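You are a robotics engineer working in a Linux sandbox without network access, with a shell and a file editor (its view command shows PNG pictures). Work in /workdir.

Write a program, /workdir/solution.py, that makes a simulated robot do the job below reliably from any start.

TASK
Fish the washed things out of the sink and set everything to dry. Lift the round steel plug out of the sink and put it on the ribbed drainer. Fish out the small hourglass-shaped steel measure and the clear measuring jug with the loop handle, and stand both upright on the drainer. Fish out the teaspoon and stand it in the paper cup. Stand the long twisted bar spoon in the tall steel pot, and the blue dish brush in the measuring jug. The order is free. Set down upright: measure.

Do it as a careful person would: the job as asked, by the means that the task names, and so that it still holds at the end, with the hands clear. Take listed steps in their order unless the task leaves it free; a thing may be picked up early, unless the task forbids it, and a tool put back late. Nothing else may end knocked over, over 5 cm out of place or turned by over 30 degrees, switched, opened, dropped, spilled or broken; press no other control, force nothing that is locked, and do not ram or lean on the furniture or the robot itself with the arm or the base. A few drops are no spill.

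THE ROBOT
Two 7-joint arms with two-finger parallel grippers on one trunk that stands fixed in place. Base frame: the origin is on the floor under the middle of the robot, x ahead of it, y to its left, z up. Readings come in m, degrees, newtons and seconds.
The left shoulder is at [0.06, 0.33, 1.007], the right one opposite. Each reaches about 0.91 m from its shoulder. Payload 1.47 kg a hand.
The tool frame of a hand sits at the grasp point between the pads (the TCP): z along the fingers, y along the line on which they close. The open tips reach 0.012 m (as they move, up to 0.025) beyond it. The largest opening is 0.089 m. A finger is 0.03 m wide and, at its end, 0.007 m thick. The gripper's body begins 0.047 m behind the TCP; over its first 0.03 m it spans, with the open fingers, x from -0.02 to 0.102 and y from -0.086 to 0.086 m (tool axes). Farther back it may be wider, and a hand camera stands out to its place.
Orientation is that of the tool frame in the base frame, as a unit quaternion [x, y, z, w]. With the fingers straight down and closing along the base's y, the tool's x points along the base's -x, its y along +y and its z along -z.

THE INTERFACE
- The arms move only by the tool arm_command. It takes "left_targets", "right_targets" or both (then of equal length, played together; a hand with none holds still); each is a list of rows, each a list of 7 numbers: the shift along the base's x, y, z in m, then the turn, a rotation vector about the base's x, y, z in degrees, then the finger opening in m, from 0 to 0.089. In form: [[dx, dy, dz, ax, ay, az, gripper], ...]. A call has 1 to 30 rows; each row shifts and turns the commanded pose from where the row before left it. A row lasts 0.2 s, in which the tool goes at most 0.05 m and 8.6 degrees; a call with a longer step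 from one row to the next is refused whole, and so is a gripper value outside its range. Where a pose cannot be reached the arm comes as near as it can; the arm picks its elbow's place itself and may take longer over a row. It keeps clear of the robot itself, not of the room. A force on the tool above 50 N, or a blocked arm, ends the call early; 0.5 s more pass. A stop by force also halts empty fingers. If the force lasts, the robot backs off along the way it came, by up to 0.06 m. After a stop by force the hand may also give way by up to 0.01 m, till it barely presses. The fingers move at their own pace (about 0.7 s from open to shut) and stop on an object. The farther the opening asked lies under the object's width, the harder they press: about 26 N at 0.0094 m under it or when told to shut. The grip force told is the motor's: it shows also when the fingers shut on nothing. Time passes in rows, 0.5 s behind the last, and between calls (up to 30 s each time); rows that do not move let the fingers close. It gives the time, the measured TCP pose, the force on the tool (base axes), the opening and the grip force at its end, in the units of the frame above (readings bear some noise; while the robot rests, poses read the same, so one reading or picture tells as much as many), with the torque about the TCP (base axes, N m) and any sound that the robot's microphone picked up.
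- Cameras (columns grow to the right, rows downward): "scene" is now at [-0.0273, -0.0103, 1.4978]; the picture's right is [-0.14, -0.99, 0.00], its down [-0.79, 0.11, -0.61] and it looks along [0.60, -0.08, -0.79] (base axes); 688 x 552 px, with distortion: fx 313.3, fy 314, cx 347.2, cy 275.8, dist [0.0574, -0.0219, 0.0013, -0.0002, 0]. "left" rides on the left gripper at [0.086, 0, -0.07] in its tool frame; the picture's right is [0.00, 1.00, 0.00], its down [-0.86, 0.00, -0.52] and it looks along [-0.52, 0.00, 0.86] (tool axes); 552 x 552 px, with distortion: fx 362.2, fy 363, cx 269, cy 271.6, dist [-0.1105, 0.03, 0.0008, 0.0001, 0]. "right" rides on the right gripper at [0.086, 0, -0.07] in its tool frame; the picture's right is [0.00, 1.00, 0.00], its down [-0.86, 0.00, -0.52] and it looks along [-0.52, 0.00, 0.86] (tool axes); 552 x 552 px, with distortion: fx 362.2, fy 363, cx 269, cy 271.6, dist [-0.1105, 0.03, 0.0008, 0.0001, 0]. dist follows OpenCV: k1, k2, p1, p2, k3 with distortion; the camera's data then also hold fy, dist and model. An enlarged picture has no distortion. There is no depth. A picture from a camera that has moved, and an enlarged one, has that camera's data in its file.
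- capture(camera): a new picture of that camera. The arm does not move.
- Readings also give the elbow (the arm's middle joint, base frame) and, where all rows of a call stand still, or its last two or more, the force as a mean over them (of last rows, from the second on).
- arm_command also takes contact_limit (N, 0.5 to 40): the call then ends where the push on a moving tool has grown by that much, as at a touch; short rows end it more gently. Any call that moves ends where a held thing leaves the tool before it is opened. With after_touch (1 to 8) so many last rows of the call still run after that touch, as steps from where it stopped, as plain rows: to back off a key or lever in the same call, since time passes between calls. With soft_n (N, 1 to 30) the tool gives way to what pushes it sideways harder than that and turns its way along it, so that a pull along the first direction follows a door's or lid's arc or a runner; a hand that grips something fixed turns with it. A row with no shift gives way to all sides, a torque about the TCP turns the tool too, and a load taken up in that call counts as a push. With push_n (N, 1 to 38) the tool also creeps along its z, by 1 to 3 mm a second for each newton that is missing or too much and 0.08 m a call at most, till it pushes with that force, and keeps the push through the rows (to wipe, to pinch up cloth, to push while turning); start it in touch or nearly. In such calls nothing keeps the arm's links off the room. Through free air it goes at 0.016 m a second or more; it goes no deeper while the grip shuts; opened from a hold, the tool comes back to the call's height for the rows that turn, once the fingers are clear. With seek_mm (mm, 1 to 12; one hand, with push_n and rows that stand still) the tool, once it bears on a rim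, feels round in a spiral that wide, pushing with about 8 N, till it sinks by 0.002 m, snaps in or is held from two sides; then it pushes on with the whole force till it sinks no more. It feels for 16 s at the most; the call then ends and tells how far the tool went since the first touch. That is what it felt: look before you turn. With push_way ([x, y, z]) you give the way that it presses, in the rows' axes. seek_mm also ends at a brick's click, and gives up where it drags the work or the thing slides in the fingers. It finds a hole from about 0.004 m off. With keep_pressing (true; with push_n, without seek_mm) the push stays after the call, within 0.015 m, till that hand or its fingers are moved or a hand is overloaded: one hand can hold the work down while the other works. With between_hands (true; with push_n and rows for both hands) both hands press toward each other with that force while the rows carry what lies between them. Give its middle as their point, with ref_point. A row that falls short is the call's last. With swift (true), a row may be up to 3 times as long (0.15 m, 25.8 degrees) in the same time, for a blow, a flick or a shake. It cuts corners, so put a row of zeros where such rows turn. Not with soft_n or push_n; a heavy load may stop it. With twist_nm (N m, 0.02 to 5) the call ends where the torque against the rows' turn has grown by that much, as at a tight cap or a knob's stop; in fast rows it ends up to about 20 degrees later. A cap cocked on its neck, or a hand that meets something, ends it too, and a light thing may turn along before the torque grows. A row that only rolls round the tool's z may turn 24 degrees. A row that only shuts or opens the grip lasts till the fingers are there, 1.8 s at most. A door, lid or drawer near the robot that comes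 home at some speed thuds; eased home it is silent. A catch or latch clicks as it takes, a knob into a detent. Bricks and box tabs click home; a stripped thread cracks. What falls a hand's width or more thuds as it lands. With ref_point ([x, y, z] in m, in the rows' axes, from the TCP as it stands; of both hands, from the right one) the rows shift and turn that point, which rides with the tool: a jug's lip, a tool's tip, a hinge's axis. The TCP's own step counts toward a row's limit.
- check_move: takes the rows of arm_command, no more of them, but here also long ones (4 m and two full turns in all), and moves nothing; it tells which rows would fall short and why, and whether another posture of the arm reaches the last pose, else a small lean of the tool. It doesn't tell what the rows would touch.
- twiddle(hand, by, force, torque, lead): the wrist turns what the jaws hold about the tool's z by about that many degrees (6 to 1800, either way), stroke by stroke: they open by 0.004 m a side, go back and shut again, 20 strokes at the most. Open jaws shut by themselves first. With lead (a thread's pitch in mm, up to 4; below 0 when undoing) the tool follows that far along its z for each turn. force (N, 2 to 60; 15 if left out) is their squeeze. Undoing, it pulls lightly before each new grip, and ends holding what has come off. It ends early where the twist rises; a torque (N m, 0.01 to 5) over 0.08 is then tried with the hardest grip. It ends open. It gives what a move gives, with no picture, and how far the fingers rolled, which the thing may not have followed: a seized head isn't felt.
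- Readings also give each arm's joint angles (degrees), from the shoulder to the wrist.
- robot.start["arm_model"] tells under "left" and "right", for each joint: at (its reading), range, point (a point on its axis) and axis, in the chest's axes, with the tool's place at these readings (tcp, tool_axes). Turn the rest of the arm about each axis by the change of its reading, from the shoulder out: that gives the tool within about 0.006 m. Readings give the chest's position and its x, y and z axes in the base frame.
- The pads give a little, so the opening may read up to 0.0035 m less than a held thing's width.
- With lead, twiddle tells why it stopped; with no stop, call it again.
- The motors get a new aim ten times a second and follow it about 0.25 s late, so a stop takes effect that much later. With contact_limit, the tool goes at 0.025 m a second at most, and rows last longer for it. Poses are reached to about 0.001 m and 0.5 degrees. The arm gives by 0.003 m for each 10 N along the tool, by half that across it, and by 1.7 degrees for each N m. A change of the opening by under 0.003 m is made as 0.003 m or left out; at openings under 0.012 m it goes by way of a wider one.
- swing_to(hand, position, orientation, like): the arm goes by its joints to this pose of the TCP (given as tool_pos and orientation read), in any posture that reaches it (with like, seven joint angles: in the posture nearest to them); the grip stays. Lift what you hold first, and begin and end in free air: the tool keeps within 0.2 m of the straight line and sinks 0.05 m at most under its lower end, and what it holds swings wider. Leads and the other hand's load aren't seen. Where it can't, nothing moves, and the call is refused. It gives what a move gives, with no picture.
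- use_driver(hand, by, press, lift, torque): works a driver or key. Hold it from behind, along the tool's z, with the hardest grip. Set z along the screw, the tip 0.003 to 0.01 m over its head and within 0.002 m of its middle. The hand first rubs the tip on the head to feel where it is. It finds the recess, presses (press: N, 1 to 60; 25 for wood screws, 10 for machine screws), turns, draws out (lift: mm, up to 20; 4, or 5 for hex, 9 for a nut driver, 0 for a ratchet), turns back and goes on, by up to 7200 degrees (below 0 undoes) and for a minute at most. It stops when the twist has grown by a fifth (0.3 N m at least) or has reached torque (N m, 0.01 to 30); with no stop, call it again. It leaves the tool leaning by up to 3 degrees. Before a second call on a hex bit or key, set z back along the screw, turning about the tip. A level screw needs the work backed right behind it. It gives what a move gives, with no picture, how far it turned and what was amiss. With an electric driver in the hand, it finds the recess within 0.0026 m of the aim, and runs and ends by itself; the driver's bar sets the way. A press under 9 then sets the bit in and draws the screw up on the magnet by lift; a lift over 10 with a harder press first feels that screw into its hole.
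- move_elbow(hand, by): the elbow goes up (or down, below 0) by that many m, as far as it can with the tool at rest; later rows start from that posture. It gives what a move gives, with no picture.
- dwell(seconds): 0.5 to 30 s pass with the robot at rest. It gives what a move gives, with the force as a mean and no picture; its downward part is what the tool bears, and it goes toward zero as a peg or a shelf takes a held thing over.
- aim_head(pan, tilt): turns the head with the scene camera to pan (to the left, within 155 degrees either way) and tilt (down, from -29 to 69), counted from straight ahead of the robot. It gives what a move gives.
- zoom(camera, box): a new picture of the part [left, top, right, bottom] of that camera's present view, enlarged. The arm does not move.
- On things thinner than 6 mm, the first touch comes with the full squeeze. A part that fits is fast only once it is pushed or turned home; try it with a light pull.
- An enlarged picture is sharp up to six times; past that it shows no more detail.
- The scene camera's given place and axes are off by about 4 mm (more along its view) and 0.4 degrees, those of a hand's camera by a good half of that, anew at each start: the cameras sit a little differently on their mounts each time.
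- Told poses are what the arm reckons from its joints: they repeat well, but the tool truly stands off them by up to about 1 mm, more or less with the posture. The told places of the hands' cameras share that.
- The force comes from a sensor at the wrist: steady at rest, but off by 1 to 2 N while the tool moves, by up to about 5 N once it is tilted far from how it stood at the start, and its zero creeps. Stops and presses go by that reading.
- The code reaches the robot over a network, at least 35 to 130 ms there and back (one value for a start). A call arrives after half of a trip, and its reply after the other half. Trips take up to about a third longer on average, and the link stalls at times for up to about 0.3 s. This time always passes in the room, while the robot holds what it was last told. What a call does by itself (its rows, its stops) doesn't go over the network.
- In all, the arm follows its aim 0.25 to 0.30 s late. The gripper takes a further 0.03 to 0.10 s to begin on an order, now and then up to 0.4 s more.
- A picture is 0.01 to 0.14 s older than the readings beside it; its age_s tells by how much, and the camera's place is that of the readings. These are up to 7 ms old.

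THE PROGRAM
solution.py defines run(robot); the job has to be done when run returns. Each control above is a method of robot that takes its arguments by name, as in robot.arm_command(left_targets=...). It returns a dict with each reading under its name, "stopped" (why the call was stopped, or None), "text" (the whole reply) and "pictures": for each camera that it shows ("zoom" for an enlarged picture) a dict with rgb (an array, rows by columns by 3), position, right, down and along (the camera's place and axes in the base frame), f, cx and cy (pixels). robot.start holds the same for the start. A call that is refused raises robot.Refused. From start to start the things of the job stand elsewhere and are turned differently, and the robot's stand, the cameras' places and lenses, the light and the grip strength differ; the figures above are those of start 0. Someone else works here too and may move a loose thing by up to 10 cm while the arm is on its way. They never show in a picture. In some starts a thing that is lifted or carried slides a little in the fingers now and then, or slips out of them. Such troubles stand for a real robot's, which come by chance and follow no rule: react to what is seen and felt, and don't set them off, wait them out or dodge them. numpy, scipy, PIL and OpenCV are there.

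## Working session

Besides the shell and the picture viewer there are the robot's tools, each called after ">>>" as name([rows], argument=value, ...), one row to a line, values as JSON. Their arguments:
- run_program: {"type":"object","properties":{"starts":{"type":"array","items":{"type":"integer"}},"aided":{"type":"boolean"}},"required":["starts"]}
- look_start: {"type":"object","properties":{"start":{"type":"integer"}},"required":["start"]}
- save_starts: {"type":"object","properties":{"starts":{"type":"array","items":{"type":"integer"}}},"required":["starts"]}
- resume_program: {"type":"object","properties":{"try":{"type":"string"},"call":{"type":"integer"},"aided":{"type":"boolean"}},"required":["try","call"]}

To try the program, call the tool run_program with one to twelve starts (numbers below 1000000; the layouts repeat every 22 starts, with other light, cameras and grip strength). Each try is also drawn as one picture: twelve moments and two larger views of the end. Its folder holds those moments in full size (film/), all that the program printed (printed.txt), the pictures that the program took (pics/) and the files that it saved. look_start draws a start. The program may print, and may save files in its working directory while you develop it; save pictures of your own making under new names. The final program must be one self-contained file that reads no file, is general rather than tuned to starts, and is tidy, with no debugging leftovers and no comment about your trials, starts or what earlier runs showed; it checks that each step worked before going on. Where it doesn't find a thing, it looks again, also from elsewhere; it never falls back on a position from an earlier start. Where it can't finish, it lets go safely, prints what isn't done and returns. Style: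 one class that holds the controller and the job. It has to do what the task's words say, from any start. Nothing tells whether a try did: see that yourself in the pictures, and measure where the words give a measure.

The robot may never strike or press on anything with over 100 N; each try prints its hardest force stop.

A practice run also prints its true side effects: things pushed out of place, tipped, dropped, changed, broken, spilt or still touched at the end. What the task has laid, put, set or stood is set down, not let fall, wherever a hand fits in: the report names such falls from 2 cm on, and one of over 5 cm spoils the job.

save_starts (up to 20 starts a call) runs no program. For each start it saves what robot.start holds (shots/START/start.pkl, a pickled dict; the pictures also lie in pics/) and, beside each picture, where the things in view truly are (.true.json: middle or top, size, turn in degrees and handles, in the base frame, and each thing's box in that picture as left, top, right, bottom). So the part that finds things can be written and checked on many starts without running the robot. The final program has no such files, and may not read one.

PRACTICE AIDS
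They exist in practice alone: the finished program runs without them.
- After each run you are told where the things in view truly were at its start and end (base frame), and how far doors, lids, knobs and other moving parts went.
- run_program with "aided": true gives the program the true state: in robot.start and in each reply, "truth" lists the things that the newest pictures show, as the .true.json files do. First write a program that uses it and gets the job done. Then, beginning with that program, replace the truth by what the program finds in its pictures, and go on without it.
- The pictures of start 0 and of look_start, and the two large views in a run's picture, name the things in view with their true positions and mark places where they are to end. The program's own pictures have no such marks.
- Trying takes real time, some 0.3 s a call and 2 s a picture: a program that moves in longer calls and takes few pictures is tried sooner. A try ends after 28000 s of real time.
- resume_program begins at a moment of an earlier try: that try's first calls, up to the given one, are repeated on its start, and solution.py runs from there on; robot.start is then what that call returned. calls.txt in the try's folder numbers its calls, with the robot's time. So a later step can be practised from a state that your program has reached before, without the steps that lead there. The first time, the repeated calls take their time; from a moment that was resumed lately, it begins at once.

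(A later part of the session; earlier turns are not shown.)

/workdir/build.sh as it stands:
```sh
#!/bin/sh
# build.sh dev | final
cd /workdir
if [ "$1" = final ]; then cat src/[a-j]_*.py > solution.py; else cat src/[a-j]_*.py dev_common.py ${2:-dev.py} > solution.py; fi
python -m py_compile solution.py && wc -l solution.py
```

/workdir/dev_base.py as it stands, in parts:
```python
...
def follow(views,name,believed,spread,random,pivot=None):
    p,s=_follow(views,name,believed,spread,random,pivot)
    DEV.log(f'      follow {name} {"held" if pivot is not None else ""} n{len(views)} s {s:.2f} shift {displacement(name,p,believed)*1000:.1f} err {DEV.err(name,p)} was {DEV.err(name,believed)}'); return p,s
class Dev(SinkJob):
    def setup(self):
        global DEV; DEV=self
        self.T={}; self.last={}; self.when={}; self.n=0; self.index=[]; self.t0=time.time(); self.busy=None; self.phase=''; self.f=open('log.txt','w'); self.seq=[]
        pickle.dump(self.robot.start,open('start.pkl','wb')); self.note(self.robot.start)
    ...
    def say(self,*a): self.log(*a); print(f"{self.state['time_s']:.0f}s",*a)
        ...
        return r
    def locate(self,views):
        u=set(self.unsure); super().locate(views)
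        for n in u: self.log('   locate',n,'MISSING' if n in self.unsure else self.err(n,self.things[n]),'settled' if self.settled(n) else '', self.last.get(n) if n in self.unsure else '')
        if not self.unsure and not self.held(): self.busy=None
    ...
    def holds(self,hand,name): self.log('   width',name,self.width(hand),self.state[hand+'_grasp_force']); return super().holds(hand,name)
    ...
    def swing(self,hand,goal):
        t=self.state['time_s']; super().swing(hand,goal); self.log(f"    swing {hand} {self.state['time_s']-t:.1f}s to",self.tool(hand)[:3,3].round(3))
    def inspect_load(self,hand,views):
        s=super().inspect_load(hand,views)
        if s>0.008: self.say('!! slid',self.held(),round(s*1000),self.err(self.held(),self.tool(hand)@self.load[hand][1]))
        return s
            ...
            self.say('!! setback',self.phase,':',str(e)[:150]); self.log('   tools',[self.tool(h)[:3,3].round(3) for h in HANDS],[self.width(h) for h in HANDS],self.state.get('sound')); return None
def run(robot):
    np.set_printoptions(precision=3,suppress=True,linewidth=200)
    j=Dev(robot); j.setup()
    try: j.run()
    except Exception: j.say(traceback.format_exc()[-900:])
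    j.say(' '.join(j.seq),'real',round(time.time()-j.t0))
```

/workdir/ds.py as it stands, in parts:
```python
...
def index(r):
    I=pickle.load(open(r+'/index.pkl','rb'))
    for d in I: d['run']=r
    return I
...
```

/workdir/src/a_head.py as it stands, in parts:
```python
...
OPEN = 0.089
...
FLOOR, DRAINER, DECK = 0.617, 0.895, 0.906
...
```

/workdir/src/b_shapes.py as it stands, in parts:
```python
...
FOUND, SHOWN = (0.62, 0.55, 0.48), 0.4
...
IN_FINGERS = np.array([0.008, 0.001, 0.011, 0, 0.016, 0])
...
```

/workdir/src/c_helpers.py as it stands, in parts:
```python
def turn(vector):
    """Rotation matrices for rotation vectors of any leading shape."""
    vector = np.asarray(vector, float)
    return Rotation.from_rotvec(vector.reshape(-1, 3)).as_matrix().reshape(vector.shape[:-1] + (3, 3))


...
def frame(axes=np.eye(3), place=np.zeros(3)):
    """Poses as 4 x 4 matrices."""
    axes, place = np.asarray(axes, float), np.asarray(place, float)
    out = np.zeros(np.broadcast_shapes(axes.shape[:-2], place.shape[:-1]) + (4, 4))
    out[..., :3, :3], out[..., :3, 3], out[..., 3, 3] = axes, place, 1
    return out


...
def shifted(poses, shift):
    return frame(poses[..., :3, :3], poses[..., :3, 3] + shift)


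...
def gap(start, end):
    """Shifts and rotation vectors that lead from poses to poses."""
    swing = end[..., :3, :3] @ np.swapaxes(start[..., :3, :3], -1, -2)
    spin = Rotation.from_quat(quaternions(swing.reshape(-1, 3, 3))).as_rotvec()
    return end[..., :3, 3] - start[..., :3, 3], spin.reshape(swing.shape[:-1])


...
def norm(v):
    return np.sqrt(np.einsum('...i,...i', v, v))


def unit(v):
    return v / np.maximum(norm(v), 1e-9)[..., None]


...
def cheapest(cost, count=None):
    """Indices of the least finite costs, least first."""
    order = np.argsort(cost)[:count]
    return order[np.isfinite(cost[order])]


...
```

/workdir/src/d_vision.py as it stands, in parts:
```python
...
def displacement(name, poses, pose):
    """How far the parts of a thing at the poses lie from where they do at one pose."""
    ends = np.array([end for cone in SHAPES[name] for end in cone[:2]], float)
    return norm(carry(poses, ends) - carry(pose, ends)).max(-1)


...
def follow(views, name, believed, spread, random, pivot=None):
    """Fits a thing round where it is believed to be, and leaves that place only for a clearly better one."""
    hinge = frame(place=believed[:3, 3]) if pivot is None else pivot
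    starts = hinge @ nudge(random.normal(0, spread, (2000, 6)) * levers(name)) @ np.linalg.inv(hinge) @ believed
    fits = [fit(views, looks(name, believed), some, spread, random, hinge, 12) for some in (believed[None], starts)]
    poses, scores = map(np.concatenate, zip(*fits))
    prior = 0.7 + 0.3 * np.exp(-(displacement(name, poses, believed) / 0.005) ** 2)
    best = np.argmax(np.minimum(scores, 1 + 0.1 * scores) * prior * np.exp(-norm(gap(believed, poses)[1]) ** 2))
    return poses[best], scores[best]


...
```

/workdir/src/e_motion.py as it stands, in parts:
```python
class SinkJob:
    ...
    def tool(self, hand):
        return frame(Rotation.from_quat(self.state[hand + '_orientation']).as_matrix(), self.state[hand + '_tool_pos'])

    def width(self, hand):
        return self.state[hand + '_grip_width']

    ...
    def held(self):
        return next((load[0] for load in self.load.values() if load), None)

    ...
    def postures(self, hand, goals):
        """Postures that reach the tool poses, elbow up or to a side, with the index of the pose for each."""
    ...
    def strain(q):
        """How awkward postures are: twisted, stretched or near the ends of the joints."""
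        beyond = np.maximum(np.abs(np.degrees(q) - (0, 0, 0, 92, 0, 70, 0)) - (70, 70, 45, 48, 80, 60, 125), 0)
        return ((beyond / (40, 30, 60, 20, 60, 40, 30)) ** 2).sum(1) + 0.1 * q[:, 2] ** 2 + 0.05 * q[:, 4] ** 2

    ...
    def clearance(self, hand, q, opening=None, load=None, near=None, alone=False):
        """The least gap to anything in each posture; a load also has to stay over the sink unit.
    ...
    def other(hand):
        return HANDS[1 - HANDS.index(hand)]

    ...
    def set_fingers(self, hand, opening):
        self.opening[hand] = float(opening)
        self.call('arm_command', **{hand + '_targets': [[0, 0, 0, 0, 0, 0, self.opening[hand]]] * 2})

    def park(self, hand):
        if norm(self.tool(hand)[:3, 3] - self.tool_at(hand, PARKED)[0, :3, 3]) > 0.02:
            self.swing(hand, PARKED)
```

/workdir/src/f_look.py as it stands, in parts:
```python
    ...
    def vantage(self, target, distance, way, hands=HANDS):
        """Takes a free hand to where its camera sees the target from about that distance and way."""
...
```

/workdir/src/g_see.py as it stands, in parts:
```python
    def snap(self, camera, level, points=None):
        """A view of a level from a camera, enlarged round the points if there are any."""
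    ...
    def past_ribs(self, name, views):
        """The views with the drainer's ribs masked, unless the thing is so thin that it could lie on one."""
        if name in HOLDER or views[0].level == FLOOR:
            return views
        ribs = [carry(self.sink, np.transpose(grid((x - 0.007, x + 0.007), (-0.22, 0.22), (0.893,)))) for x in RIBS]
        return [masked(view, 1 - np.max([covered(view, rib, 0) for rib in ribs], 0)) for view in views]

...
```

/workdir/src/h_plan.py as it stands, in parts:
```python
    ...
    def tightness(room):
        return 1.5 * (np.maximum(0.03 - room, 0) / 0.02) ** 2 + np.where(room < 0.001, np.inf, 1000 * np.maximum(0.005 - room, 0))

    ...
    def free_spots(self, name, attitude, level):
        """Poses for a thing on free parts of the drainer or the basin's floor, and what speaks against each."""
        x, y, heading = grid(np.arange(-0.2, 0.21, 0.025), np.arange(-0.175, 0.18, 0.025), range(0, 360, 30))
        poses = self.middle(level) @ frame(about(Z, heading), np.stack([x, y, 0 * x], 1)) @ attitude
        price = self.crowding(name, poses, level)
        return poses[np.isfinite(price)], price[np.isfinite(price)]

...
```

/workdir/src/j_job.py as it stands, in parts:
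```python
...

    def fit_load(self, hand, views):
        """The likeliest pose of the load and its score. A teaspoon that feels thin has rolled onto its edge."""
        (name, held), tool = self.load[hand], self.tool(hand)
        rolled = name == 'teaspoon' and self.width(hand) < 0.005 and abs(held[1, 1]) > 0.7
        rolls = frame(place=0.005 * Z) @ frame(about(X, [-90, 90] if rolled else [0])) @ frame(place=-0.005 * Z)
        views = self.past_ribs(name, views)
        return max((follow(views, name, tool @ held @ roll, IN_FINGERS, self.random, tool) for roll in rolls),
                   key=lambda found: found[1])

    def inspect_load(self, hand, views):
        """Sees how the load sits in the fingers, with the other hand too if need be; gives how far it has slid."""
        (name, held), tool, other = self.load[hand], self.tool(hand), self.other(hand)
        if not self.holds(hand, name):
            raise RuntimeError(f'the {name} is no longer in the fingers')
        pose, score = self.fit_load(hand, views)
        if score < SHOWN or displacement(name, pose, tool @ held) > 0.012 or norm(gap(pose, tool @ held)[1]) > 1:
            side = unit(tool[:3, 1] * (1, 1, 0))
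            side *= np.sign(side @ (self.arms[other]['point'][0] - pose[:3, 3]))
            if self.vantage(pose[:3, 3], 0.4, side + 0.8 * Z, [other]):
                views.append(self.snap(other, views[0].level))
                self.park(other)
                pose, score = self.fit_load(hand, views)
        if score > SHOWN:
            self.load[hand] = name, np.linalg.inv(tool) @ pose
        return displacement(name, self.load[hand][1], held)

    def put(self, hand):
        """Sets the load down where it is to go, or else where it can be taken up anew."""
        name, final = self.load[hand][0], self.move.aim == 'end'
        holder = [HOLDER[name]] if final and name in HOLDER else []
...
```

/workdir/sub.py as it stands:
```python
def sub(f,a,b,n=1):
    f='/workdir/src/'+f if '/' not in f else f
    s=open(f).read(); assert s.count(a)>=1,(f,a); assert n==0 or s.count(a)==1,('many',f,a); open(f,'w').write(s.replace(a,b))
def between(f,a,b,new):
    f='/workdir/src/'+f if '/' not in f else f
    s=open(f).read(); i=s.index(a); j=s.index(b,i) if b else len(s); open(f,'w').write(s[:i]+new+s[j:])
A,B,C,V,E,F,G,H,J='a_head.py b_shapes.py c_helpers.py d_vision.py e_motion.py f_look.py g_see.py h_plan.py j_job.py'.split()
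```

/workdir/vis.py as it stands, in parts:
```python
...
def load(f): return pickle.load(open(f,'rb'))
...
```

View /workdir/v/a.png

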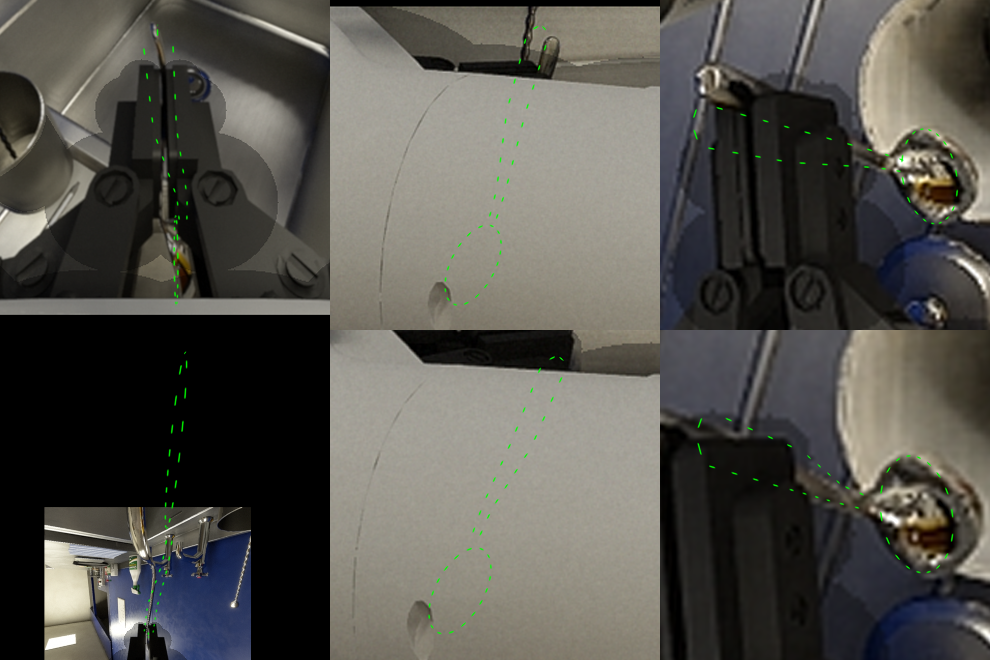

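```bash
cd /workdir; grep -h "held n" runs/01[57]_*/log.txt | awk '{ $1=""; print }' | sed 's/follow //; s/ held//; s/  */ /g; s/\[ /[/g' | awk '{s=0; for(i=1;i<=NF;i++) if($i=="shift") s=$(i+1); if (s>4.5) print}' | sort | cut -c1-120; echo; grep -h "held n" runs/01[57]_*/log.txt | sed 's/.*follow //; s/ held.* s \([0-9.]*\).*/ \1/' | sort | awk '{k=$1; v=$NF; a[k]=a[k]" "v} END{for(k in a) print k,a[k]}'
```

```text
 bar spoon n2 s 0.34 shift 27.0 err [-22 -4 7] tilt 76/76 was [0 2 4] tilt 74/76
 bar spoon n2 s 0.45 shift 5.0 err [-1 -1 5] tilt 66/67 was [0 -1 1] tilt 67/67
 bar spoon n2 s 0.48 shift 6.0 err [3 2 -5] tilt 91/90 was [2 1 0] tilt 90/90
 bar spoon n3 s 0.38 shift 5.6 err [2 0 1] tilt 75/76 was [0 1 4] tilt 74/76
 bar spoon n3 s 0.40 shift 20.5 err [0 1 4] tilt 80/82 was [-6 -1 4] tilt 74/82
 bar spoon n3 s 0.48 shift 9.8 err [0 -2 2] tilt 70/70 was [-2 0 1] tilt 67/70
 brush n2 s 0.44 shift 4.6 err [3 0 2] tilt 65/66 was [1 -1 0] tilt 66/66
 brush n2 s 0.55 shift 20.9 err [-1 8 -12] tilt 75/70 was [0 5 -2] tilt 66/70
 brush n2 s 0.58 shift 5.0 err [-1 -2 -2] tilt 113/112 was [1 0 -3] tilt 112/112
 brush n2 s 0.65 shift 10.0 err [0 1 1] tilt 114/116 was [-6 -2 0] tilt 112/116
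 brush n2 s 0.77 shift 6.5 err [0 0 0] tilt 68/68 was [0 -3 1] tilt 66/68
 brush n3 s 0.61 shift 9.8 err [4 1 0] tilt 68/70 was [0 6 -1] tilt 66/70
 jug n2 s 0.54 shift 4.9 err [0 3 -1] tilt 0/0 was [1 -1 0] tilt 0/0
 jug n2 s 0.68 shift 12.0 err [-1 1 2] tilt 5/5 was [-7 2 1] tilt 0/5
 jug n2 s 0.70 shift 7.8 err [-5 -4 6] tilt 1/0 was [-6 -1 0] tilt 0/0
 jug n2 s 0.72 shift 8.6 err [1 1 1] tilt 0/0 was [-7 4 0] tilt 0/0
 plug n2 s 0.53 shift 5.0 err [1 2 5] tilt 0/0 was [1 1 0] tilt 0/0
 plug n2 s 0.81 shift 52.4 err [29 0 17] tilt 90/0 was [-1 -1 0] tilt 0/0
 plug n3 s 0.52 shift 5.6 err [0 2 5] tilt 2/0 was [1 1 0] tilt 0/0
 plug n3 s 0.86 shift 52.6 err [30 3 16] tilt 87/0 was [-1 2 -1] tilt 0/0
 teaspoon n2 s 0.28 shift 29.2 err [2 -8 6] tilt 18/93 was [-2 -2 -1] tilt 0/93
 teaspoon n2 s 0.30 shift 17.4 err [5 7 4] tilt 57/99 was [3 -1 -1] tilt 66/99
 teaspoon n2 s 0.45 shift 35.0 err [-2 0 -1] tilt 22/90 was [4 14 2] tilt 0/90
 teaspoon n2 s 0.59 shift 6.6 err [2 -3 -2] tilt 1/3 was [0 0 3] tilt 0/3
 teaspoon n2 s 0.62 shift 9.7 err [-3 -1 3] tilt 67/69 was [-1 0 -5] tilt 68/69
 teaspoon n2 s 0.66 shift 4.7 err [1 3 0] tilt 82/79 was [0 0 0] tilt 79/79
 teaspoon n2 s 0.66 shift 6.4 err [-1 2 -1] tilt 68/72 was [1 -1 -1] tilt 72/72
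 teaspoon n3 s 0.40 shift 5.7 err [4 -2 -4] tilt 70/96 was [0 -1 -2] tilt 69/96
 teaspoon n3 s 0.45 shift 21.7 err [7 1 14] tilt 75/99 was [3 -1 -1] tilt 66/99
 teaspoon n3 s 0.50 shift 6.2 err [-4 2 5] tilt 70/68 was [-1 0 1] tilt 68/68

teaspoon  0.28 0.30 0.30 0.40 0.40 0.45 0.45 0.50 0.50 0.59 0.60 0.62 0.64 0.65 0.65 0.66 0.66 0.70 0.70
measure  0.35 0.39 0.63 0.64 0.67 0.67 0.69 0.73 0.75
jug  0.42 0.45 0.50 0.54 0.60 0.63 0.66 0.68 0.70 0.72 0.76 0.87 0.94 0.97 1.10
brush  0.44 0.49 0.50 0.51 0.55 0.58 0.61 0.64 0.64 0.65 0.67 0.70 0.77 0.78 0.78
plug  0.40 0.52 0.53 0.69 0.70 0.81 0.82 0.86 0.86 0.87
bar  0.31 0.34 0.38 0.40 0.42 0.43 0.43 0.45 0.48 0.48 0.48 0.55 0.60 0.61 0.65 0.69
```

```bash
cd /workdir; cat > /tmp/ed.py <<'E'
exec(open('/workdir/sub.py').read())
between(J,"    def fit_load","    def put",'''    def inspect_load(self, hand, views):
        """Sees how the load sits in the fingers, with the other hand too if need be; gives how far it has slid."""
        (name, held), tool, other = self.load[hand], self.tool(hand), self.other(hand)
        if not self.holds(hand, name):
            raise RuntimeError(f'the {name} is no longer in the fingers')
        if name == 'teaspoon' and self.width(hand) < 0.005:  # It has rolled onto its edge and shows too little.
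            return 0
        pose, score = follow(self.past_ribs(name, views), name, tool @ held, IN_FINGERS, self.random, tool)
        if score < SHOWN or displacement(name, pose, tool @ held) > 0.012:
            side = unit(tool[:3, 1] * (1, 1, 0))
            side *= np.sign(side @ (self.arms[other]['point'][0] - pose[:3, 3]))
            if self.vantage(pose[:3, 3], 0.4, side + 0.8 * Z, [other]):
                views = views + [self.snap(other, views[0].level)]
                self.park(other)
                pose, score = follow(self.past_ribs(name, views), name, tool @ held, IN_FINGERS, self.random, tool)
        if score > SHOWN:
            self.load[hand] = name, np.linalg.inv(tool) @ pose
        return displacement(name, self.load[hand][1], held)

''')
between(V,"    prior = 0.7","    return poses[best]",'''    away, turned = displacement(name, poses, believed), norm(gap(believed, poses)[1])
    best = np.argmax(scores * (0.7 + 0.3 * np.exp(-(away / 0.005) ** 2)) * np.exp(-(away / 0.045) ** 2 - turned ** 2))
''')
s=open('/workdir/dev_base.py').read()
s=s.replace("def locate(self,views):\n        u=set(self.unsure); super().locate(views)","def locate(self,views,least):\n        u=set(self.unsure); super().locate(views,least)")
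open('/workdir/dev.py','w').write(s); open('/workdir/dev_base.py','w').write(s)
open('/workdir/chaos.py','w').write(s[:s.index('def run(robot)')]+'''
def run(robot):
    np.set_printoptions(precision=3,suppress=True,linewidth=200)
    j=Dev(robot); j.setup(); R=np.random.default_rng(int(abs(robot.start['left_tool_pos'][0])*1e5))
    todo=set(R.permutation(['jug','measure','plug','brush','teaspoon','bar spoon'])[:2])|{['jug','measure'][R.integers(2)]}
    put=j.put
    def chaos(hand):
        name=j.held()
        if name not in todo: return put(hand)
        todo.remove(name); level=FLOOR if R.random()<0.6 or name=='measure' else DRAINER
        places=j.free_spots(name,frame(),level); P=places[0][cheapest(places[1]+1.5*R.random(len(places[1])),200)]
        P=shifted(P@frame(turn(R.normal(0,0.5,(len(P),3)))),np.outer(R.uniform(0.08,0.2 if level==FLOOR else 0.12,len(P)),Z))
        q,ix=j.postures(hand,P@np.linalg.inv(j.load[hand][1]))
        k=cheapest(j.strain(q)*0.3+j.tightness(j.clearance(hand,q,None,j.load[hand])-0.02)+R.random(len(q)),1)
        if not len(k): return put(hand)
        j.swing(hand,q[k[0]]); j.set_fingers(hand,OPEN); j.set_fingers(hand,0); j.busy=name
        raise RuntimeError('CHAOS dropped %s from %.2f over %s'%(name,P[ix[k[0]]][2,3]-level,level))
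    j.put=chaos
    try: j.run()
    except Exception: j.say(traceback.format_exc()[-900:])
    j.say(' '.join(j.seq),'real',round(time.time()-j.t0))
''')
E
python /tmp/ed.py; ./build.sh dev chaos.py
```

```text
1661 solution.py
```

>>> run_program(starts=[53,54,55,56,57,58], aided=true)

```text
start 53: the program ran to its end; ended at 900 s after 540 calls; force stops 0; side effects: sink drain1 plug was dropped, not set down; plug was let fall 9 cm into its place; picture: runs/019_start53/film.png
truly, at the start (base frame, m): plug middle [0.498, -0.456, 0.63], turned -11.0 degrees; steel sink drainer top [0.481, 0.07, 0.895], turned -90.0 degrees; spirit measure middle [0.656, -0.398, 0.661], turned -139.0 degrees; bar spoon middle [0.315, -0.075, 0.9], turned -46.0 degrees; teaspoon middle [0.327, -0.27, 0.624], turned 171.0 degrees; paper cup top [0.524, 0.031, 0.9], turned -153.0 degrees; measuring jug middle [0.423, -0.633, 0.689], turned -160.0 degrees; dish brush middle [0.393, 0.178, 0.915], turned 88.0 degrees; jug top [0.437, -0.628, 0.621], turned -160.0 degrees; paper cup middle [0.524, 0.031, 0.951], turned -153.0 degrees; steel pot middle [0.5, -0.121, 0.96], turned -162.0 degrees
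truly, at the end (base frame, m): plug middle [0.306, 0.221, 0.908], turned 72.0 degrees; steel sink drainer top [0.481, 0.07, 0.895], turned -90.0 degrees; spirit measure middle [0.655, -0.08, 0.939], turned -53.0 degrees; bar spoon middle [0.481, -0.09, 1.025], turned -60.0 degrees; spoon pot top [0.5, -0.121, 0.899], turned -162.0 degrees; teaspoon middle [0.534, 0.039, 0.963], turned -150.0 degrees; measuring jug middle [0.601, 0.185, 0.967], turned -45.0 degrees; dish brush middle [0.553, -0.287, 0.633], turned -172.0 degrees; jug top [0.591, 0.195, 0.899], turned -45.0 degrees
truly, parts that move: steel sink hot tap head turns from 0 (shut) to 85 (open) degrees: 0 at the start, 0 to 0 on the way, 0 at the end; steel sink cold tap head turns from 0 (shut) to 85 (open) degrees: 0 at the start, 0 to 0 on the way, 0 at the end; spray bottle trigger turns from 0 (shut) to 20 (open) degrees: -0 at the start, -0 to -0 on the way, -0 at the end
56s !! setback reach jug : CHAOS dropped jug from 0.11 over 0.617
123s !! slid jug 16 [-1  0 -1] tilt 4/6
225s !! setback reach plug : CHAOS dropped plug from 0.10 over 0.895
265s !! MOVED plug in reach plug [0.301, 0.19, 0.908] 87.0 0 -> [0.313, 0.104, 0.908] 87.0 0
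265s !! setback reach plug : not where expected: plug
309s !! setback put plug : the right arm stopped: stopped (right hand): the held thing left the tool; the commanded pose is now the measured one
378s !! setback reach teaspoon : not where expected: teaspoon
425s !! setback reach teaspoon : the right arm stopped: stopped in row 6 (right hand): the held thing left the tool; the commanded pose is now the measured one
523s !! setback reach brush : CHAOS dropped brush from 0.16 over 0.617
649s !! setback reach brush : the grip missed the brush
not to be found: brush
796s !! setback put bar spoon : not where expected: brush
not to be found: brush
not done: brush
900s S jug:er S jug:er mea:er plu:er S plu:er S plu:er S plu:er tea:er S tea:er S tea:er bru:el S bru:el S bar:er S real 2263

start 54: the program ran to its end; ended at 198 s after 129 calls; force stops 0; side effects: none; picture: runs/019_start54/film.png
truly, at the start (base frame, m): plug middle [0.657, -0.19, 0.63], turned 126.0 degrees; steel sink drainer top [0.631, 0.32, 0.895], turned -90.0 degrees; spirit measure middle [0.775, -0.024, 0.661], turned 0.0 degrees; bar spoon middle [0.478, 0.172, 0.9], turned 148.0 degrees; spoon pot top [0.683, 0.215, 0.899], turned 166.0 degrees; teaspoon middle [0.508, -0.062, 0.624], turned -45.0 degrees; paper cup top [0.528, 0.521, 0.9], turned 165.0 degrees; measuring jug middle [0.486, -0.268, 0.689], turned 96.0 degrees; dish brush middle [0.736, 0.467, 0.915], turned -5.0 degrees; jug top [0.488, -0.283, 0.621], turned 96.0 degrees; paper cup middle [0.528, 0.521, 0.951], turned 165.0 degrees; steel pot middle [0.683, 0.215, 0.96], turned 166.0 degrees
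truly, at the end (base frame, m): plug middle [0.657, -0.19, 0.63], turned 126.0 degrees; steel sink drainer top [0.631, 0.32, 0.895], turned -90.0 degrees; spirit measure middle [0.775, -0.024, 0.661], turned 0.0 degrees; bar spoon middle [0.478, 0.172, 0.9], turned 148.0 degrees; spoon pot top [0.683, 0.215, 0.899], turned 166.0 degrees; teaspoon middle [0.508, -0.062, 0.624], turned -45.0 degrees; paper cup top [0.528, 0.521, 0.9], turned 165.0 degrees; measuring jug middle [0.67, 0.338, 0.967], turned 159.0 degrees; dish brush middle [0.488, -0.234, 0.63], turned -57.0 degrees; jug top [0.683, 0.333, 0.899], turned 159.0 degrees; steel pot middle [0.683, 0.215, 0.96], turned 166.0 degrees; paper cup middle [0.528, 0.521, 0.951], turned 165.0 degrees
truly, parts that move: steel sink cold tap head turns from 0 (shut) to 85 (open) degrees: 0 at the start, 0 to 0 on the way, 0 at the end; spray bottle trigger turns from 0 (shut) to 20 (open) degrees: -0 at the start, -0 to -0 on the way, -0 at the end; steel sink hot tap head turns from 0 (shut) to 85 (open) degrees: 0 at the start, 0 to 0 on the way, 0 at the end
97s !! slid brush 9 [ 1  2 -2] tilt 115/112
97s !! setback put brush : not where expected: jug
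150s !! MOVED jug in put brush [0.497, 0.329, 0.967] 126.0 0 -> [0.67, 0.338, 0.967] 159.0 0
159s !! slid brush 18 [-2  4  0] tilt 61/60
178s !! setback put brush : not where expected: brush
198s y", line 994, in standing
    poses, scores = fit(views, name + ' handle', poses[self.stands_in(name, poses)], np.ones(6), self.random, count=12)
                    ~~~^^^^^^^^^^^^^^^^^^^^^^^^^^^^^^^^^^^^^^^^^^^^^^^^^^^^^^^^^^^^^^^^^^^^^^^^^^^^^^^^^^^^^^^^^^^^^^^^
  File "solution.py", line 463, in fit
    poses = poses[cheapest(-likeness(views, name, poses, 0.003), count)]
                            ~~~~~~~~^^^^^^^^^^^^^^^^^^^^^^^^^^^
  File "solution.py", line 408, in likeness
    found, seen = np.sum([support(view, samples, batch, play) for view in views], 0) @ parts
                          ~~~~~~~^^^^^^^^^^^^^^^^^^^^^^^^^^^^
  File "solution.py", line 390, in support
    field, shrink = spread_field(view, norm(place[:, len(poses) // 2].mean(1)), play)
                                            ~~~~~^^^^^^^^^^^^^^^^^^^^
IndexError: index 0 is out of bounds for axis 1 with size 0

198s S jug:el bru:el S S real 521

start 55: the program ran to its end; ended at 636 s after 392 calls; force stops 0; side effects: none; picture: runs/019_start55/film.png
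truly, at the start (base frame, m): plug middle [0.68, -0.146, 0.63], turned 64.0 degrees; steel sink drainer top [0.681, 0.37, 0.895], turned -90.0 degrees; spirit measure middle [0.625, 0.04, 0.661], turned -146.0 degrees; bar spoon middle [0.46, 0.3, 0.899], turned 90.0 degrees; spoon pot top [0.634, 0.182, 0.899], turned 1.0 degrees; teaspoon middle [0.563, -0.185, 0.624], turned 86.0 degrees; paper cup top [0.533, 0.247, 0.9], turned -90.0 degrees; measuring jug middle [0.673, -0.339, 0.689], turned -178.0 degrees; dish brush middle [0.726, 0.41, 0.915], turned -60.0 degrees; jug top [0.688, -0.338, 0.621], turned -178.0 degrees; paper cup middle [0.533, 0.247, 0.951], turned -90.0 degrees; steel pot middle [0.634, 0.182, 0.96], turned 1.0 degrees
truly, at the end (base frame, m): plug middle [0.528, 0.443, 0.908], turned -116.0 degrees; steel sink drainer top [0.681, 0.37, 0.895], turned -90.0 degrees; spirit measure middle [0.656, 0.32, 0.939], turned -16.0 degrees; bar spoon middle [0.671, 0.184, 1.026], turned 179.0 degrees; teaspoon middle [0.527, 0.237, 0.962], turned 57.0 degrees; paper cup top [0.533, 0.247, 0.9], turned -90.0 degrees; measuring jug middle [0.813, 0.459, 0.967], turned -69.0 degrees; dish brush middle [0.82, 0.499, 1.015], turned -126.0 degrees; jug top [0.807, 0.473, 0.899], turned -69.0 degrees
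truly, parts that move: steel sink hot tap head turns from 0 (shut) to 85 (open) degrees: 0 at the start, 0 to 0 on the way, 0 at the end
55s !! setback reach measure : CHAOS dropped measure from 0.16 over 0.617
114s !! setback reach teaspoon : CHAOS dropped teaspoon from 0.14 over 0.617
176s !! setback reach bar spoon : CHAOS dropped bar spoon from 0.11 over 0.895
379s !! slid jug 10 [ 2 -1 -2] tilt 0/0
421s !! slid brush 17 [ 7  3 -5] tilt 77/74
everything is set to dry
636s S mea:el S tea:er S bar:er S bar:el plu:el jug:sr jug:el bru:el tea:sl tea:el mea:sr mea:el real 2050

start 56: the program ran to its end; ended at 529 s after 340 calls; force stops 0; side effects: jug was dropped, not set down; measuring jug was let fall 6 cm into its place; picture: runs/019_start56/film.png
truly, at the start (base frame, m): plug middle [0.586, -0.203, 0.63], turned 90.0 degrees; steel sink drainer top [0.581, 0.32, 0.895], turned -90.0 degrees; spirit measure middle [0.674, -0.131, 0.661], turned -120.0 degrees; bar spoon middle [0.456, 0.294, 0.899], turned 3.0 degrees; spoon pot top [0.694, 0.252, 0.899], turned 32.0 degrees; teaspoon middle [0.46, -0.305, 0.624], turned -95.0 degrees; paper cup top [0.56, 0.175, 0.9], turned 21.0 degrees; measuring jug middle [0.61, -0.354, 0.689], turned 116.0 degrees; dish brush middle [0.427, 0.445, 0.915], turned 133.0 degrees; jug top [0.616, -0.367, 0.621], turned 116.0 degrees; paper cup middle [0.56, 0.175, 0.951], turned 21.0 degrees; steel pot middle [0.694, 0.252, 0.96], turned 32.0 degrees
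truly, at the end (base frame, m): plug middle [0.731, 0.445, 0.908], turned 148.0 degrees; steel sink drainer top [0.581, 0.32, 0.895], turned -90.0 degrees; spirit measure middle [0.556, 0.446, 0.939], turned -164.0 degrees; bar spoon middle [0.658, 0.256, 1.027], turned -4.0 degrees; spoon pot top [0.694, 0.252, 0.899], turned 32.0 degrees; teaspoon middle [0.565, 0.182, 0.961], turned -120.0 degrees; paper cup top [0.56, 0.175, 0.9], turned 21.0 degrees; measuring jug middle [0.425, 0.233, 0.967], turned 121.0 degrees; dish brush middle [0.452, 0.252, 1.012], turned -116.0 degrees; jug top [0.432, 0.22, 0.899], turned 121.0 degrees
truly, parts that move: steel sink hot tap head turns from 0 (shut) to 85 (open) degrees: 0 at the start, 0 to 0 on the way, 0 at the end
60s !! setback reach measure : CHAOS dropped measure from 0.15 over 0.617
242s !! setback reach jug : CHAOS dropped jug from 0.12 over 0.895
286s !! MOVED jug in reach jug [0.424, 0.25, 0.967] 157.0 0 -> [0.432, 0.19, 0.967] 157.0 0
286s !! setback reach jug : not where expected: jug
378s !! setback reach brush : CHAOS dropped brush from 0.11 over 0.895
426s !! slid brush 8 [ 1 -1  3] tilt 109/112
everything is set to dry
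529s S mea:er S plu:el tea:er bar:er jug:er S jug:el S jug:er bru:el S bru:el mea:sl mea:el real 1439

start 57: the program ran to its end; ended at 625 s after 382 calls; force stops 0; side effects: jug tipped; jug was dropped, not set down; measuring jug was let fall 17 cm into its place; picture: runs/019_start57/film.png
truly, at the start (base frame, m): plug middle [0.486, -0.303, 0.63], turned 90.0 degrees; steel sink drainer top [0.481, 0.22, 0.895], turned -90.0 degrees; spirit measure middle [0.38, -0.201, 0.661], turned 6.0 degrees; bar spoon middle [0.297, 0.186, 0.899], turned 113.0 degrees; teaspoon middle [0.292, -0.393, 0.624], turned 66.0 degrees; paper cup top [0.497, 0.22, 0.9], turned 82.0 degrees; measuring jug middle [0.478, -0.461, 0.689], turned -66.0 degrees; dish brush middle [0.401, 0.386, 0.915], turned 5.0 degrees; jug top [0.472, -0.448, 0.621], turned -66.0 degrees; steel pot middle [0.506, 0.075, 0.96], turned 77.0 degrees; paper cup middle [0.497, 0.22, 0.951], turned 82.0 degrees; steel sink hot tap head middle [0.746, -0.213, 1.073], turned to 0.0 degrees (shut 0.0, open 85.0)
truly, at the end (base frame, m): plug middle [0.654, 0.072, 0.908], turned -2.0 degrees; steel sink drainer top [0.481, 0.22, 0.895], turned -90.0 degrees; spirit measure middle [0.656, 0.321, 0.939], turned 87.0 degrees; bar spoon middle [0.43, 0.321, 0.919], turned -140.0 degrees; teaspoon middle [0.486, 0.216, 0.962], turned 29.0 degrees; paper cup top [0.497, 0.22, 0.9], turned 82.0 degrees; measuring jug middle [0.409, -0.205, 0.665], turned 83.0 degrees; dish brush middle [0.401, 0.386, 0.915], turned 5.0 degrees; jug top [0.475, -0.228, 0.667], turned 83.0 degrees
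truly, parts that move: steel sink hot tap head turns from 0 (shut) to 85 (open) degrees: 0 at the start, 0 to 0 on the way, 0 at the end; steel sink cold tap head turns from 0 (shut) to 85 (open) degrees: 0 at the start, 0 to 0 on the way, 0 at the end; spray bottle trigger turns from 0 (shut) to 20 (open) degrees: -0 at the start, -0 to -0 on the way, -0 at the end
59s !! setback reach jug : CHAOS dropped jug from 0.16 over 0.617
66s !! MOVED measure in search [0.38, -0.201, 0.661] 6.0 0 -> [0.301, -0.194, 0.661] -4.0 0
138s !! MOVED plug in reach plug [0.486, -0.303, 0.63] 90.0 0 -> [0.466, -0.373, 0.63] 87.0 0
144s !! setback reach plug : the grip missed the plug
201s !! setback reach plug : CHAOS dropped plug from 0.09 over 0.617
299s !! setback reach bar spoon : CHAOS dropped bar spoon from 0.09 over 0.895
not to be found: bar spoon
482s !! setback put teaspoon : no way to take up: jug
506s !! setback search : no way to take up: jug
547s !! setback search : not where expected: bar spoon
not to be found: bar spoon
not done: jug, brush, bar spoon
625s S jug:er S mea:el plu:er S plu:er S plu:er bar:el S tea:sr tea:el jug:e- S jug:e- S S real 2030

start 58: the program ran to its end; ended at 364 s after 221 calls; force stops 0; side effects: jug tipped; jug was dropped, not set down; measuring jug was let fall 11 cm into its place; picture: runs/019_start58/film.png
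truly, at the start (base frame, m): plug middle [0.636, -0.203, 0.63], turned 90.0 degrees; steel sink drainer top [0.631, 0.32, 0.895], turned -90.0 degrees; spirit measure middle [0.722, -0.12, 0.661], turned 84.0 degrees; bar spoon middle [0.41, 0.25, 0.899], turned 90.0 degrees; teaspoon middle [0.697, -0.023, 0.624], turned -169.0 degrees; paper cup top [0.497, 0.328, 0.9], turned -145.0 degrees; measuring jug middle [0.536, -0.334, 0.689], turned 13.0 degrees; dish brush middle [0.7, 0.278, 0.915], turned 9.0 degrees; jug top [0.522, -0.338, 0.621], turned 13.0 degrees; paper cup middle [0.497, 0.328, 0.951], turned -145.0 degrees; steel pot middle [0.62, 0.12, 0.96], turned -62.0 degrees
truly, at the end (base frame, m): plug middle [0.482, 0.169, 0.908], turned 60.0 degrees; steel sink drainer top [0.631, 0.32, 0.895], turned -90.0 degrees; spirit measure middle [0.707, 0.447, 0.939], turned 15.0 degrees; bar spoon middle [0.652, 0.104, 1.025], turned 150.0 degrees; teaspoon middle [0.706, -0.008, 0.624], turned -164.0 degrees; paper cup top [0.497, 0.328, 0.9], turned -145.0 degrees; measuring jug middle [0.618, -0.075, 0.666], turned 0.0 degrees; dish brush middle [0.7, 0.278, 0.915], turned 9.0 degrees; jug top [0.603, -0.144, 0.667], turned 0.0 degrees
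truly, parts that move: steel sink hot tap head turns from 0 (shut) to 85 (open) degrees: 0 at the start, 0 to 0 on the way, 0 at the end; spray bottle trigger turns from 0 (shut) to 20 (open) degrees: -0 at the start, -0 to -0 on the way, -0 at the end
54s !! setback reach jug : CHAOS dropped jug from 0.10 over 0.617
62s !! MOVED teaspoon in search [0.697, -0.023, 0.624] -169.0 0 -> [0.706, -0.008, 0.624] -164.0 18
114s !! setback reach measure : CHAOS dropped measure from 0.20 over 0.617
255s !! setback put bar spoon : no way to take up: jug, teaspoon
286s !! setback search : no way to take up: jug, teaspoon
320s !! setback search : no way to take up: teaspoon
not done: jug, teaspoon, brush
364s S jug:el S mea:el S mea:el plu:er bar:el jug:e- S jug:e- S tea:e- S real 1107
```

```bash
cd /workdir; sed -n '/== plan brush/,$p' runs/019_start54/log.txt | grep -v "sight" | cut -c1-170 | head -75; cat runs/017_start25/printed.txt | tail -5 | cut -c1-300
```

```text
  67.0 == plan brush end left 0.5 2s real 129
  74.0     swing left 2.9s to [0.66  0.474 1.013]
  74.0     pic 15 left
  74.0     pic 16 scene
  74.0       follow brush  n2 s 0.75 shift 1.4 err [-3  2 -1] tilt 0/0 was [-4  1 -1] tilt 0/0
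  75.7     pic 17 left
  75.7     pic 18 scene
  75.7       follow brush  n2 s 0.61 shift 0.7 err [-3  1 -1] tilt 0/0 was [-3  2 -1] tilt 0/0
  78.0    reached [ 0.1 -0.2 -0.1] tool tilt 4
  79.3    width brush 0.0248 26.6
  81.1 == put brush
  88.5     swing left 7.4s to [0.502 0.229 1.263]
  88.5     pic 19 left
  88.5     pic 20 scene
  88.5    width brush 0.0248 26.7
  88.5       follow brush held n2 s 0.47 shift 14.3 err [ 4  1 15] tilt 114/112 was [0 0 4] tilt 112/112
  92.5     swing right 4.0s to [0.358 0.116 1.419]
  92.5     pic 21 right
  96.9     swing right 4.4s to [ 0.283 -0.486  1.328]
  96.9       follow brush held n3 s 0.65 shift 9.4 err [ 1  2 -2] tilt 115/112 was [ 0 -1  3] tilt 112/112
  96.9 !! slid brush 9 [ 1  2 -2] tilt 115/112
  96.9       follow jug  n2 s 0.32 shift 9.9 err [ 3 11  0] tilt 0/0 was [-3  3  0] tilt 0/0
  96.9       follow pot  n2 s 0.21 shift 12.2 err [ -6 -11   0] tilt 0/0 was [-3  1  0] tilt 0/0
  96.9       follow cup  n2 s 0.21 shift 10.0 err [-13  -5   0] tilt 0/0 was [-5  1  0] tilt 0/0
  96.9       follow bar spoon  n2 s 0.41 shift 3.7 err [-1  1 -2] tilt 0/1 was [-3  1 -2] tilt 0/1
  96.9 !! setback put brush : not where expected: jug
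  96.9    tools [array([0.502, 0.228, 1.263]), array([ 0.283, -0.486,  1.328])] [0.0248, 0.0888] None
  99.8    width brush 0.0248 27.3
  99.8 == search {'jug'}
  99.8     pic 22 left
  99.8     pic 23 scene
 103.4     swing right 3.6s to [ 0.608 -0.216  1.021]
 103.4     pic 24 right
 105.4     swing right 2.0s to [ 0.595 -0.316  1.005]
 105.4     pic 25 right
 105.4     pic 26 left
 109.2     swing right 3.8s to [ 0.284 -0.487  1.328]
 109.2     pic 27 scene
 109.2       follow bar spoon  n2 s 0.53 shift 8.1 err [-11   5  -2] tilt 0/1 was [-3  1 -2] tilt 0/1
 109.2       follow cup  n2 s 0.21 shift 9.3 err [-14   2   0] tilt 0/0 was [-5  1  0] tilt 0/0
 109.2       follow pot  n2 s 0.21 shift 13.4 err [ -4 -12   0] tilt 0/0 was [-3  1  0] tilt 0/0
 109.2    locate jug MISSING settled {'name': 'measuring jug', 'centre': [0.497, 0.329, 0.967], 'size': [0.173, 0.12, 0.145], 'yaw': 126.0, 'tilt': 0, 'foot_top_z': [0.89
 109.2     pic 28 left
 109.2     pic 29 scene
 122.8     swing right 13.6s to [ 0.508 -0.252  1.006]
 122.8     pic 30 right
 125.0     swing right 2.2s to [ 0.65  -0.238  1.017]
 125.0     pic 31 right
 125.0     pic 32 left
 128.4     swing right 3.4s to [ 0.284 -0.487  1.328]
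 128.4     pic 33 scene
 128.4       follow bar spoon  n4 s 0.63 shift 13.5 err [-15   8  -2] tilt 0/1 was [-3  1 -2] tilt 0/1
 128.4       follow cup  n4 s 0.21 shift 9.2 err [-14   2   0] tilt 0/0 was [-5  1  0] tilt 0/0
 128.4       follow pot  n4 s 0.21 shift 15.5 err [-14 -10   0] tilt 0/0 was [-3  1  0] tilt 0/0
 128.4    locate jug [ -53 -208   -9] tilt 86/0  
 128.4 == put brush
 150.1     swing left 21.7s to [0.488 0.079 1.326]
 150.1 !! MOVED jug in put brush [0.497, 0.329, 0.967] 126.0 0 -> [0.67, 0.338, 0.967] 159.0 0
 150.1     pic 34 left
 150.1     pic 35 scene
 150.1    width brush 0.0244 26.7
 150.1       follow brush held n2 s 0.56 shift 18.9 err [ 3  5 -2] tilt 62/60 was [-4 -5 -2] tilt 66/60
 154.7     swing right 4.6s to [0.356 0.098 1.41 ]
 154.7     pic 36 right
 159.1     swing right 4.4s to [ 0.282 -0.486  1.328]
 159.1       follow brush held n3 s 0.57 shift 17.8 err [-2  4 -1] tilt 61/60 was [-5 -5 -2] tilt 66/60
 159.1 !! slid brush 18 [-2  4  0] tilt 61/60
 159.1       follow jug  n2 s 0.50 shift 2.4 err [-228 -216   -9] tilt 86/0 was [-226 -217   -9] tilt 86/0
 160.8     swing left 1.7s to [0.487 0.077 1.329]
 160.8     pic 37 left
 160.8     pic 38 scene
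 160.8    width brush 0.0244 27.6
 160.8       follow brush held n2 s 0.58 shift 4.0 err [1 2 0] tilt 67/65 was [-2  3  0] tilt 66/65
 160.8       follow jug  n2 s 0.53 shift 2.9 err [-225 -216   -9] tilt 86/0 was [-228 -216   -9] tilt 86/0
 174.6    short [  0.7   0.1 -12.7] w 0.0244
662s !! MOVED brush in search [0.547, 0.216, 1.016] 122.0 62 -> [0.477, -0.255, 0.651] -96.0 82
671s !! MOVED brush in search [0.477, -0.255, 0.651] -96.0 82 -> [0.511, -0.27, 0.63] -87.0 138
not to be found: brush, jug, measure, plug
not done: jug, measure, plug, brush
723s S jug:er mea:el S plu:el S bru:el S bar:el tea:sr tea:el S tea:el S tea:el S S real 1857
```

View /workdir/runs/019_start54/film.png

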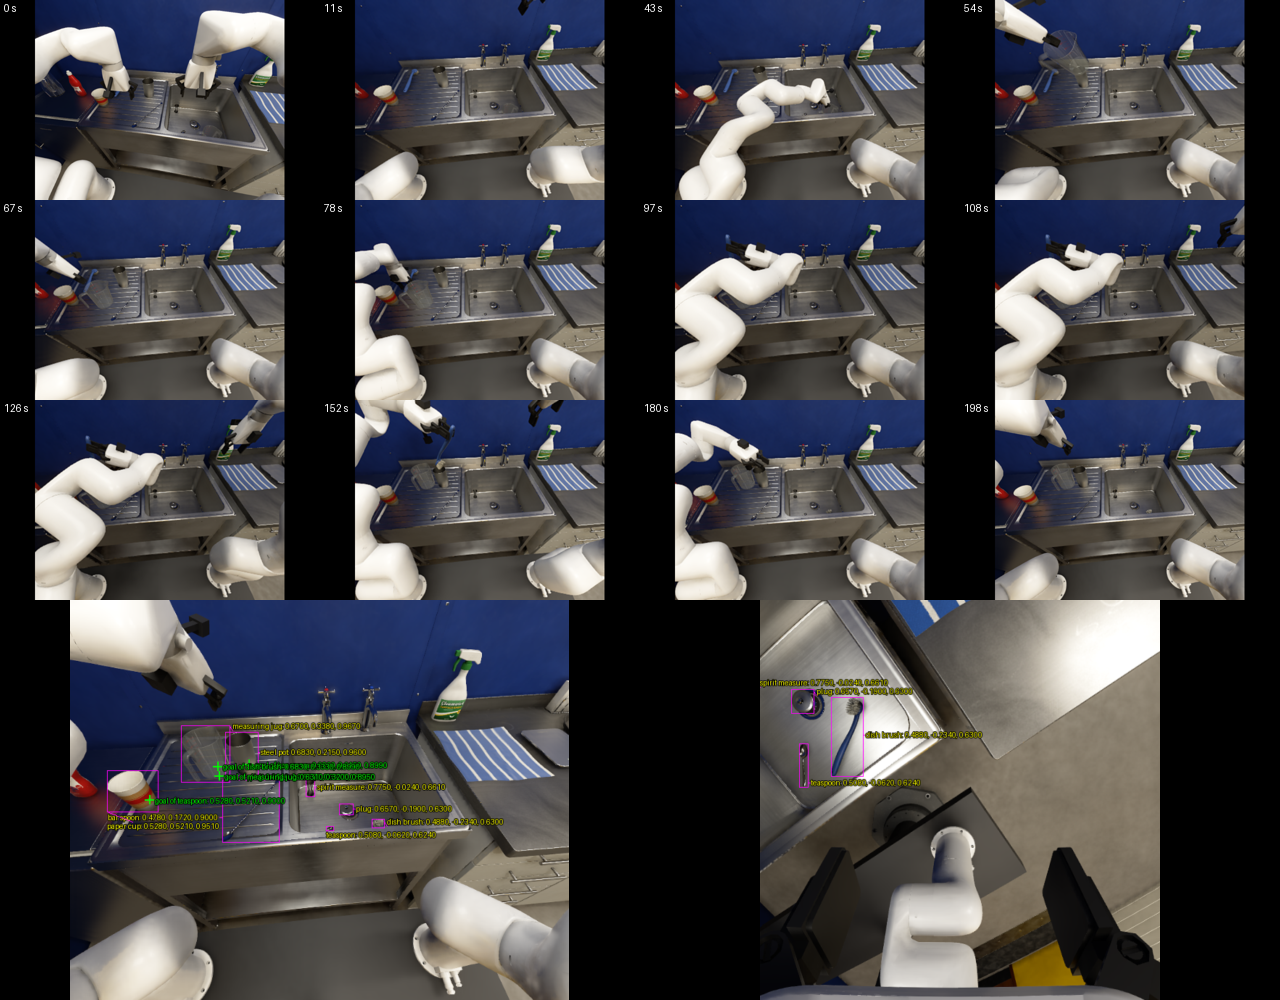

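```bash
cd /workdir; awk '$1>520 && $1<760' runs/019_start53/log.txt | grep -v "swing\|follow [^b]" | cut -c1-230 | head -60
```

```text
 523.4 !! setback reach brush : CHAOS dropped brush from 0.16 over 0.617
 523.4    tools [array([ 0.507, -0.33 ,  0.835]), array([ 0.283, -0.486,  1.328])] [0.0, 0.026] None
 524.9    width brush 0.0 16.9
 528.5 == search {'brush'}
 533.9     pic 106 scene
 537.6     pic 107 right
 539.3     pic 108 right
 541.1     pic 109 scene
 545.5     pic 110 left
 548.4     pic 111 left
 548.4       sight brush 0.617 3 0.50
 548.4       standing brush n3 s 0.38 err [ 13 465 386] tilt 74/100
 548.4       sight brush 0.895 3 0.51
 548.4    locate brush MISSING  {'name': 'dish brush', 'centre': [0.553, -0.287, 0.633], 'size': [0.25, 0.05, 0.039], 'yaw': -172.0, 'tilt': 100, 'foot_top_z': [0.597, 0.668], 'handles': [[0.616, -0.271, 0.631]]}
 560.3     pic 112 scene
 565.8     pic 113 left
 573.5     pic 114 right
 575.5     pic 115 scene
 580.5     pic 116 left
 591.3     pic 117 right
 591.3       sight brush 0.617 6 0.43
 591.3       standing brush n6 s 0.34 err [ 12 462 382] tilt 62/100
 591.3       sight brush 0.895 6 0.52
 591.3    locate brush MISSING  {'name': 'dish brush', 'centre': [0.553, -0.287, 0.633], 'size': [0.25, 0.05, 0.039], 'yaw': -172.0, 'tilt': 100, 'foot_top_z': [0.597, 0.668], 'handles': [[0.616, -0.271, 0.631]]}
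 604.0     pic 118 scene
 607.3     pic 119 right
 609.8     pic 120 right
 611.6     pic 121 scene
 615.1     pic 122 left
 620.9     pic 123 right
 620.9       sight brush 0.617 9 0.42
 620.9       standing brush n9 s 0.29 err [-12 483 376] tilt 113/100
 620.9       sight brush 0.895 9 0.48
 620.9    locate brush [-250  609  275] tilt 172/100  
 620.9 == plan brush end left 0.4 0s real 1563
 641.0     pic 124 left
 641.0     pic 125 scene
 641.0       follow brush  n2 s 0.47 shift 0.9 err [-250  608  275] tilt 172/100 was [-250  609  275] tilt 172/100
 643.0     pic 126 left
 643.0     pic 127 scene
 643.0       follow brush  n2 s 0.40 shift 1.5 err [-251  608  275] tilt 172/100 was [-250  608  275] tilt 172/100
 645.5    reached [ 0.5 -0.2  0.6] tool tilt 30
 646.8    width brush 0.0 18.3
 648.6 !! setback reach brush : the grip missed the brush
 648.6    tools [array([0.374, 0.321, 0.927]), array([ 0.283, -0.486,  1.328])] [0.0504, 0.0888] None
 656.3 == search {'brush'}
 660.9     pic 128 scene
 663.2     pic 129 right
 664.8     pic 130 right
 666.6     pic 131 scene
 669.9     pic 132 left
 672.6     pic 133 left
 672.6       sight brush 0.617 3 0.48
 672.6       standing brush n3 s 0.49 err [ 10 459 388] tilt 65/100
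 672.6       sight brush 0.895 3 0.53
 672.6    locate brush MISSING  {'name': 'dish brush', 'centre': [0.553, -0.287, 0.633], 'size': [0.25, 0.05, 0.039], 'yaw': -172.0, 'tilt': 100, 'foot_top_z': [0.597, 0.668], 'handles': [[0.616, -0.271, 0.631]]}
 683.4     pic 134 scene
 688.0     pic 135 left
 695.5     pic 136 right
 697.4     pic 137 scene
```

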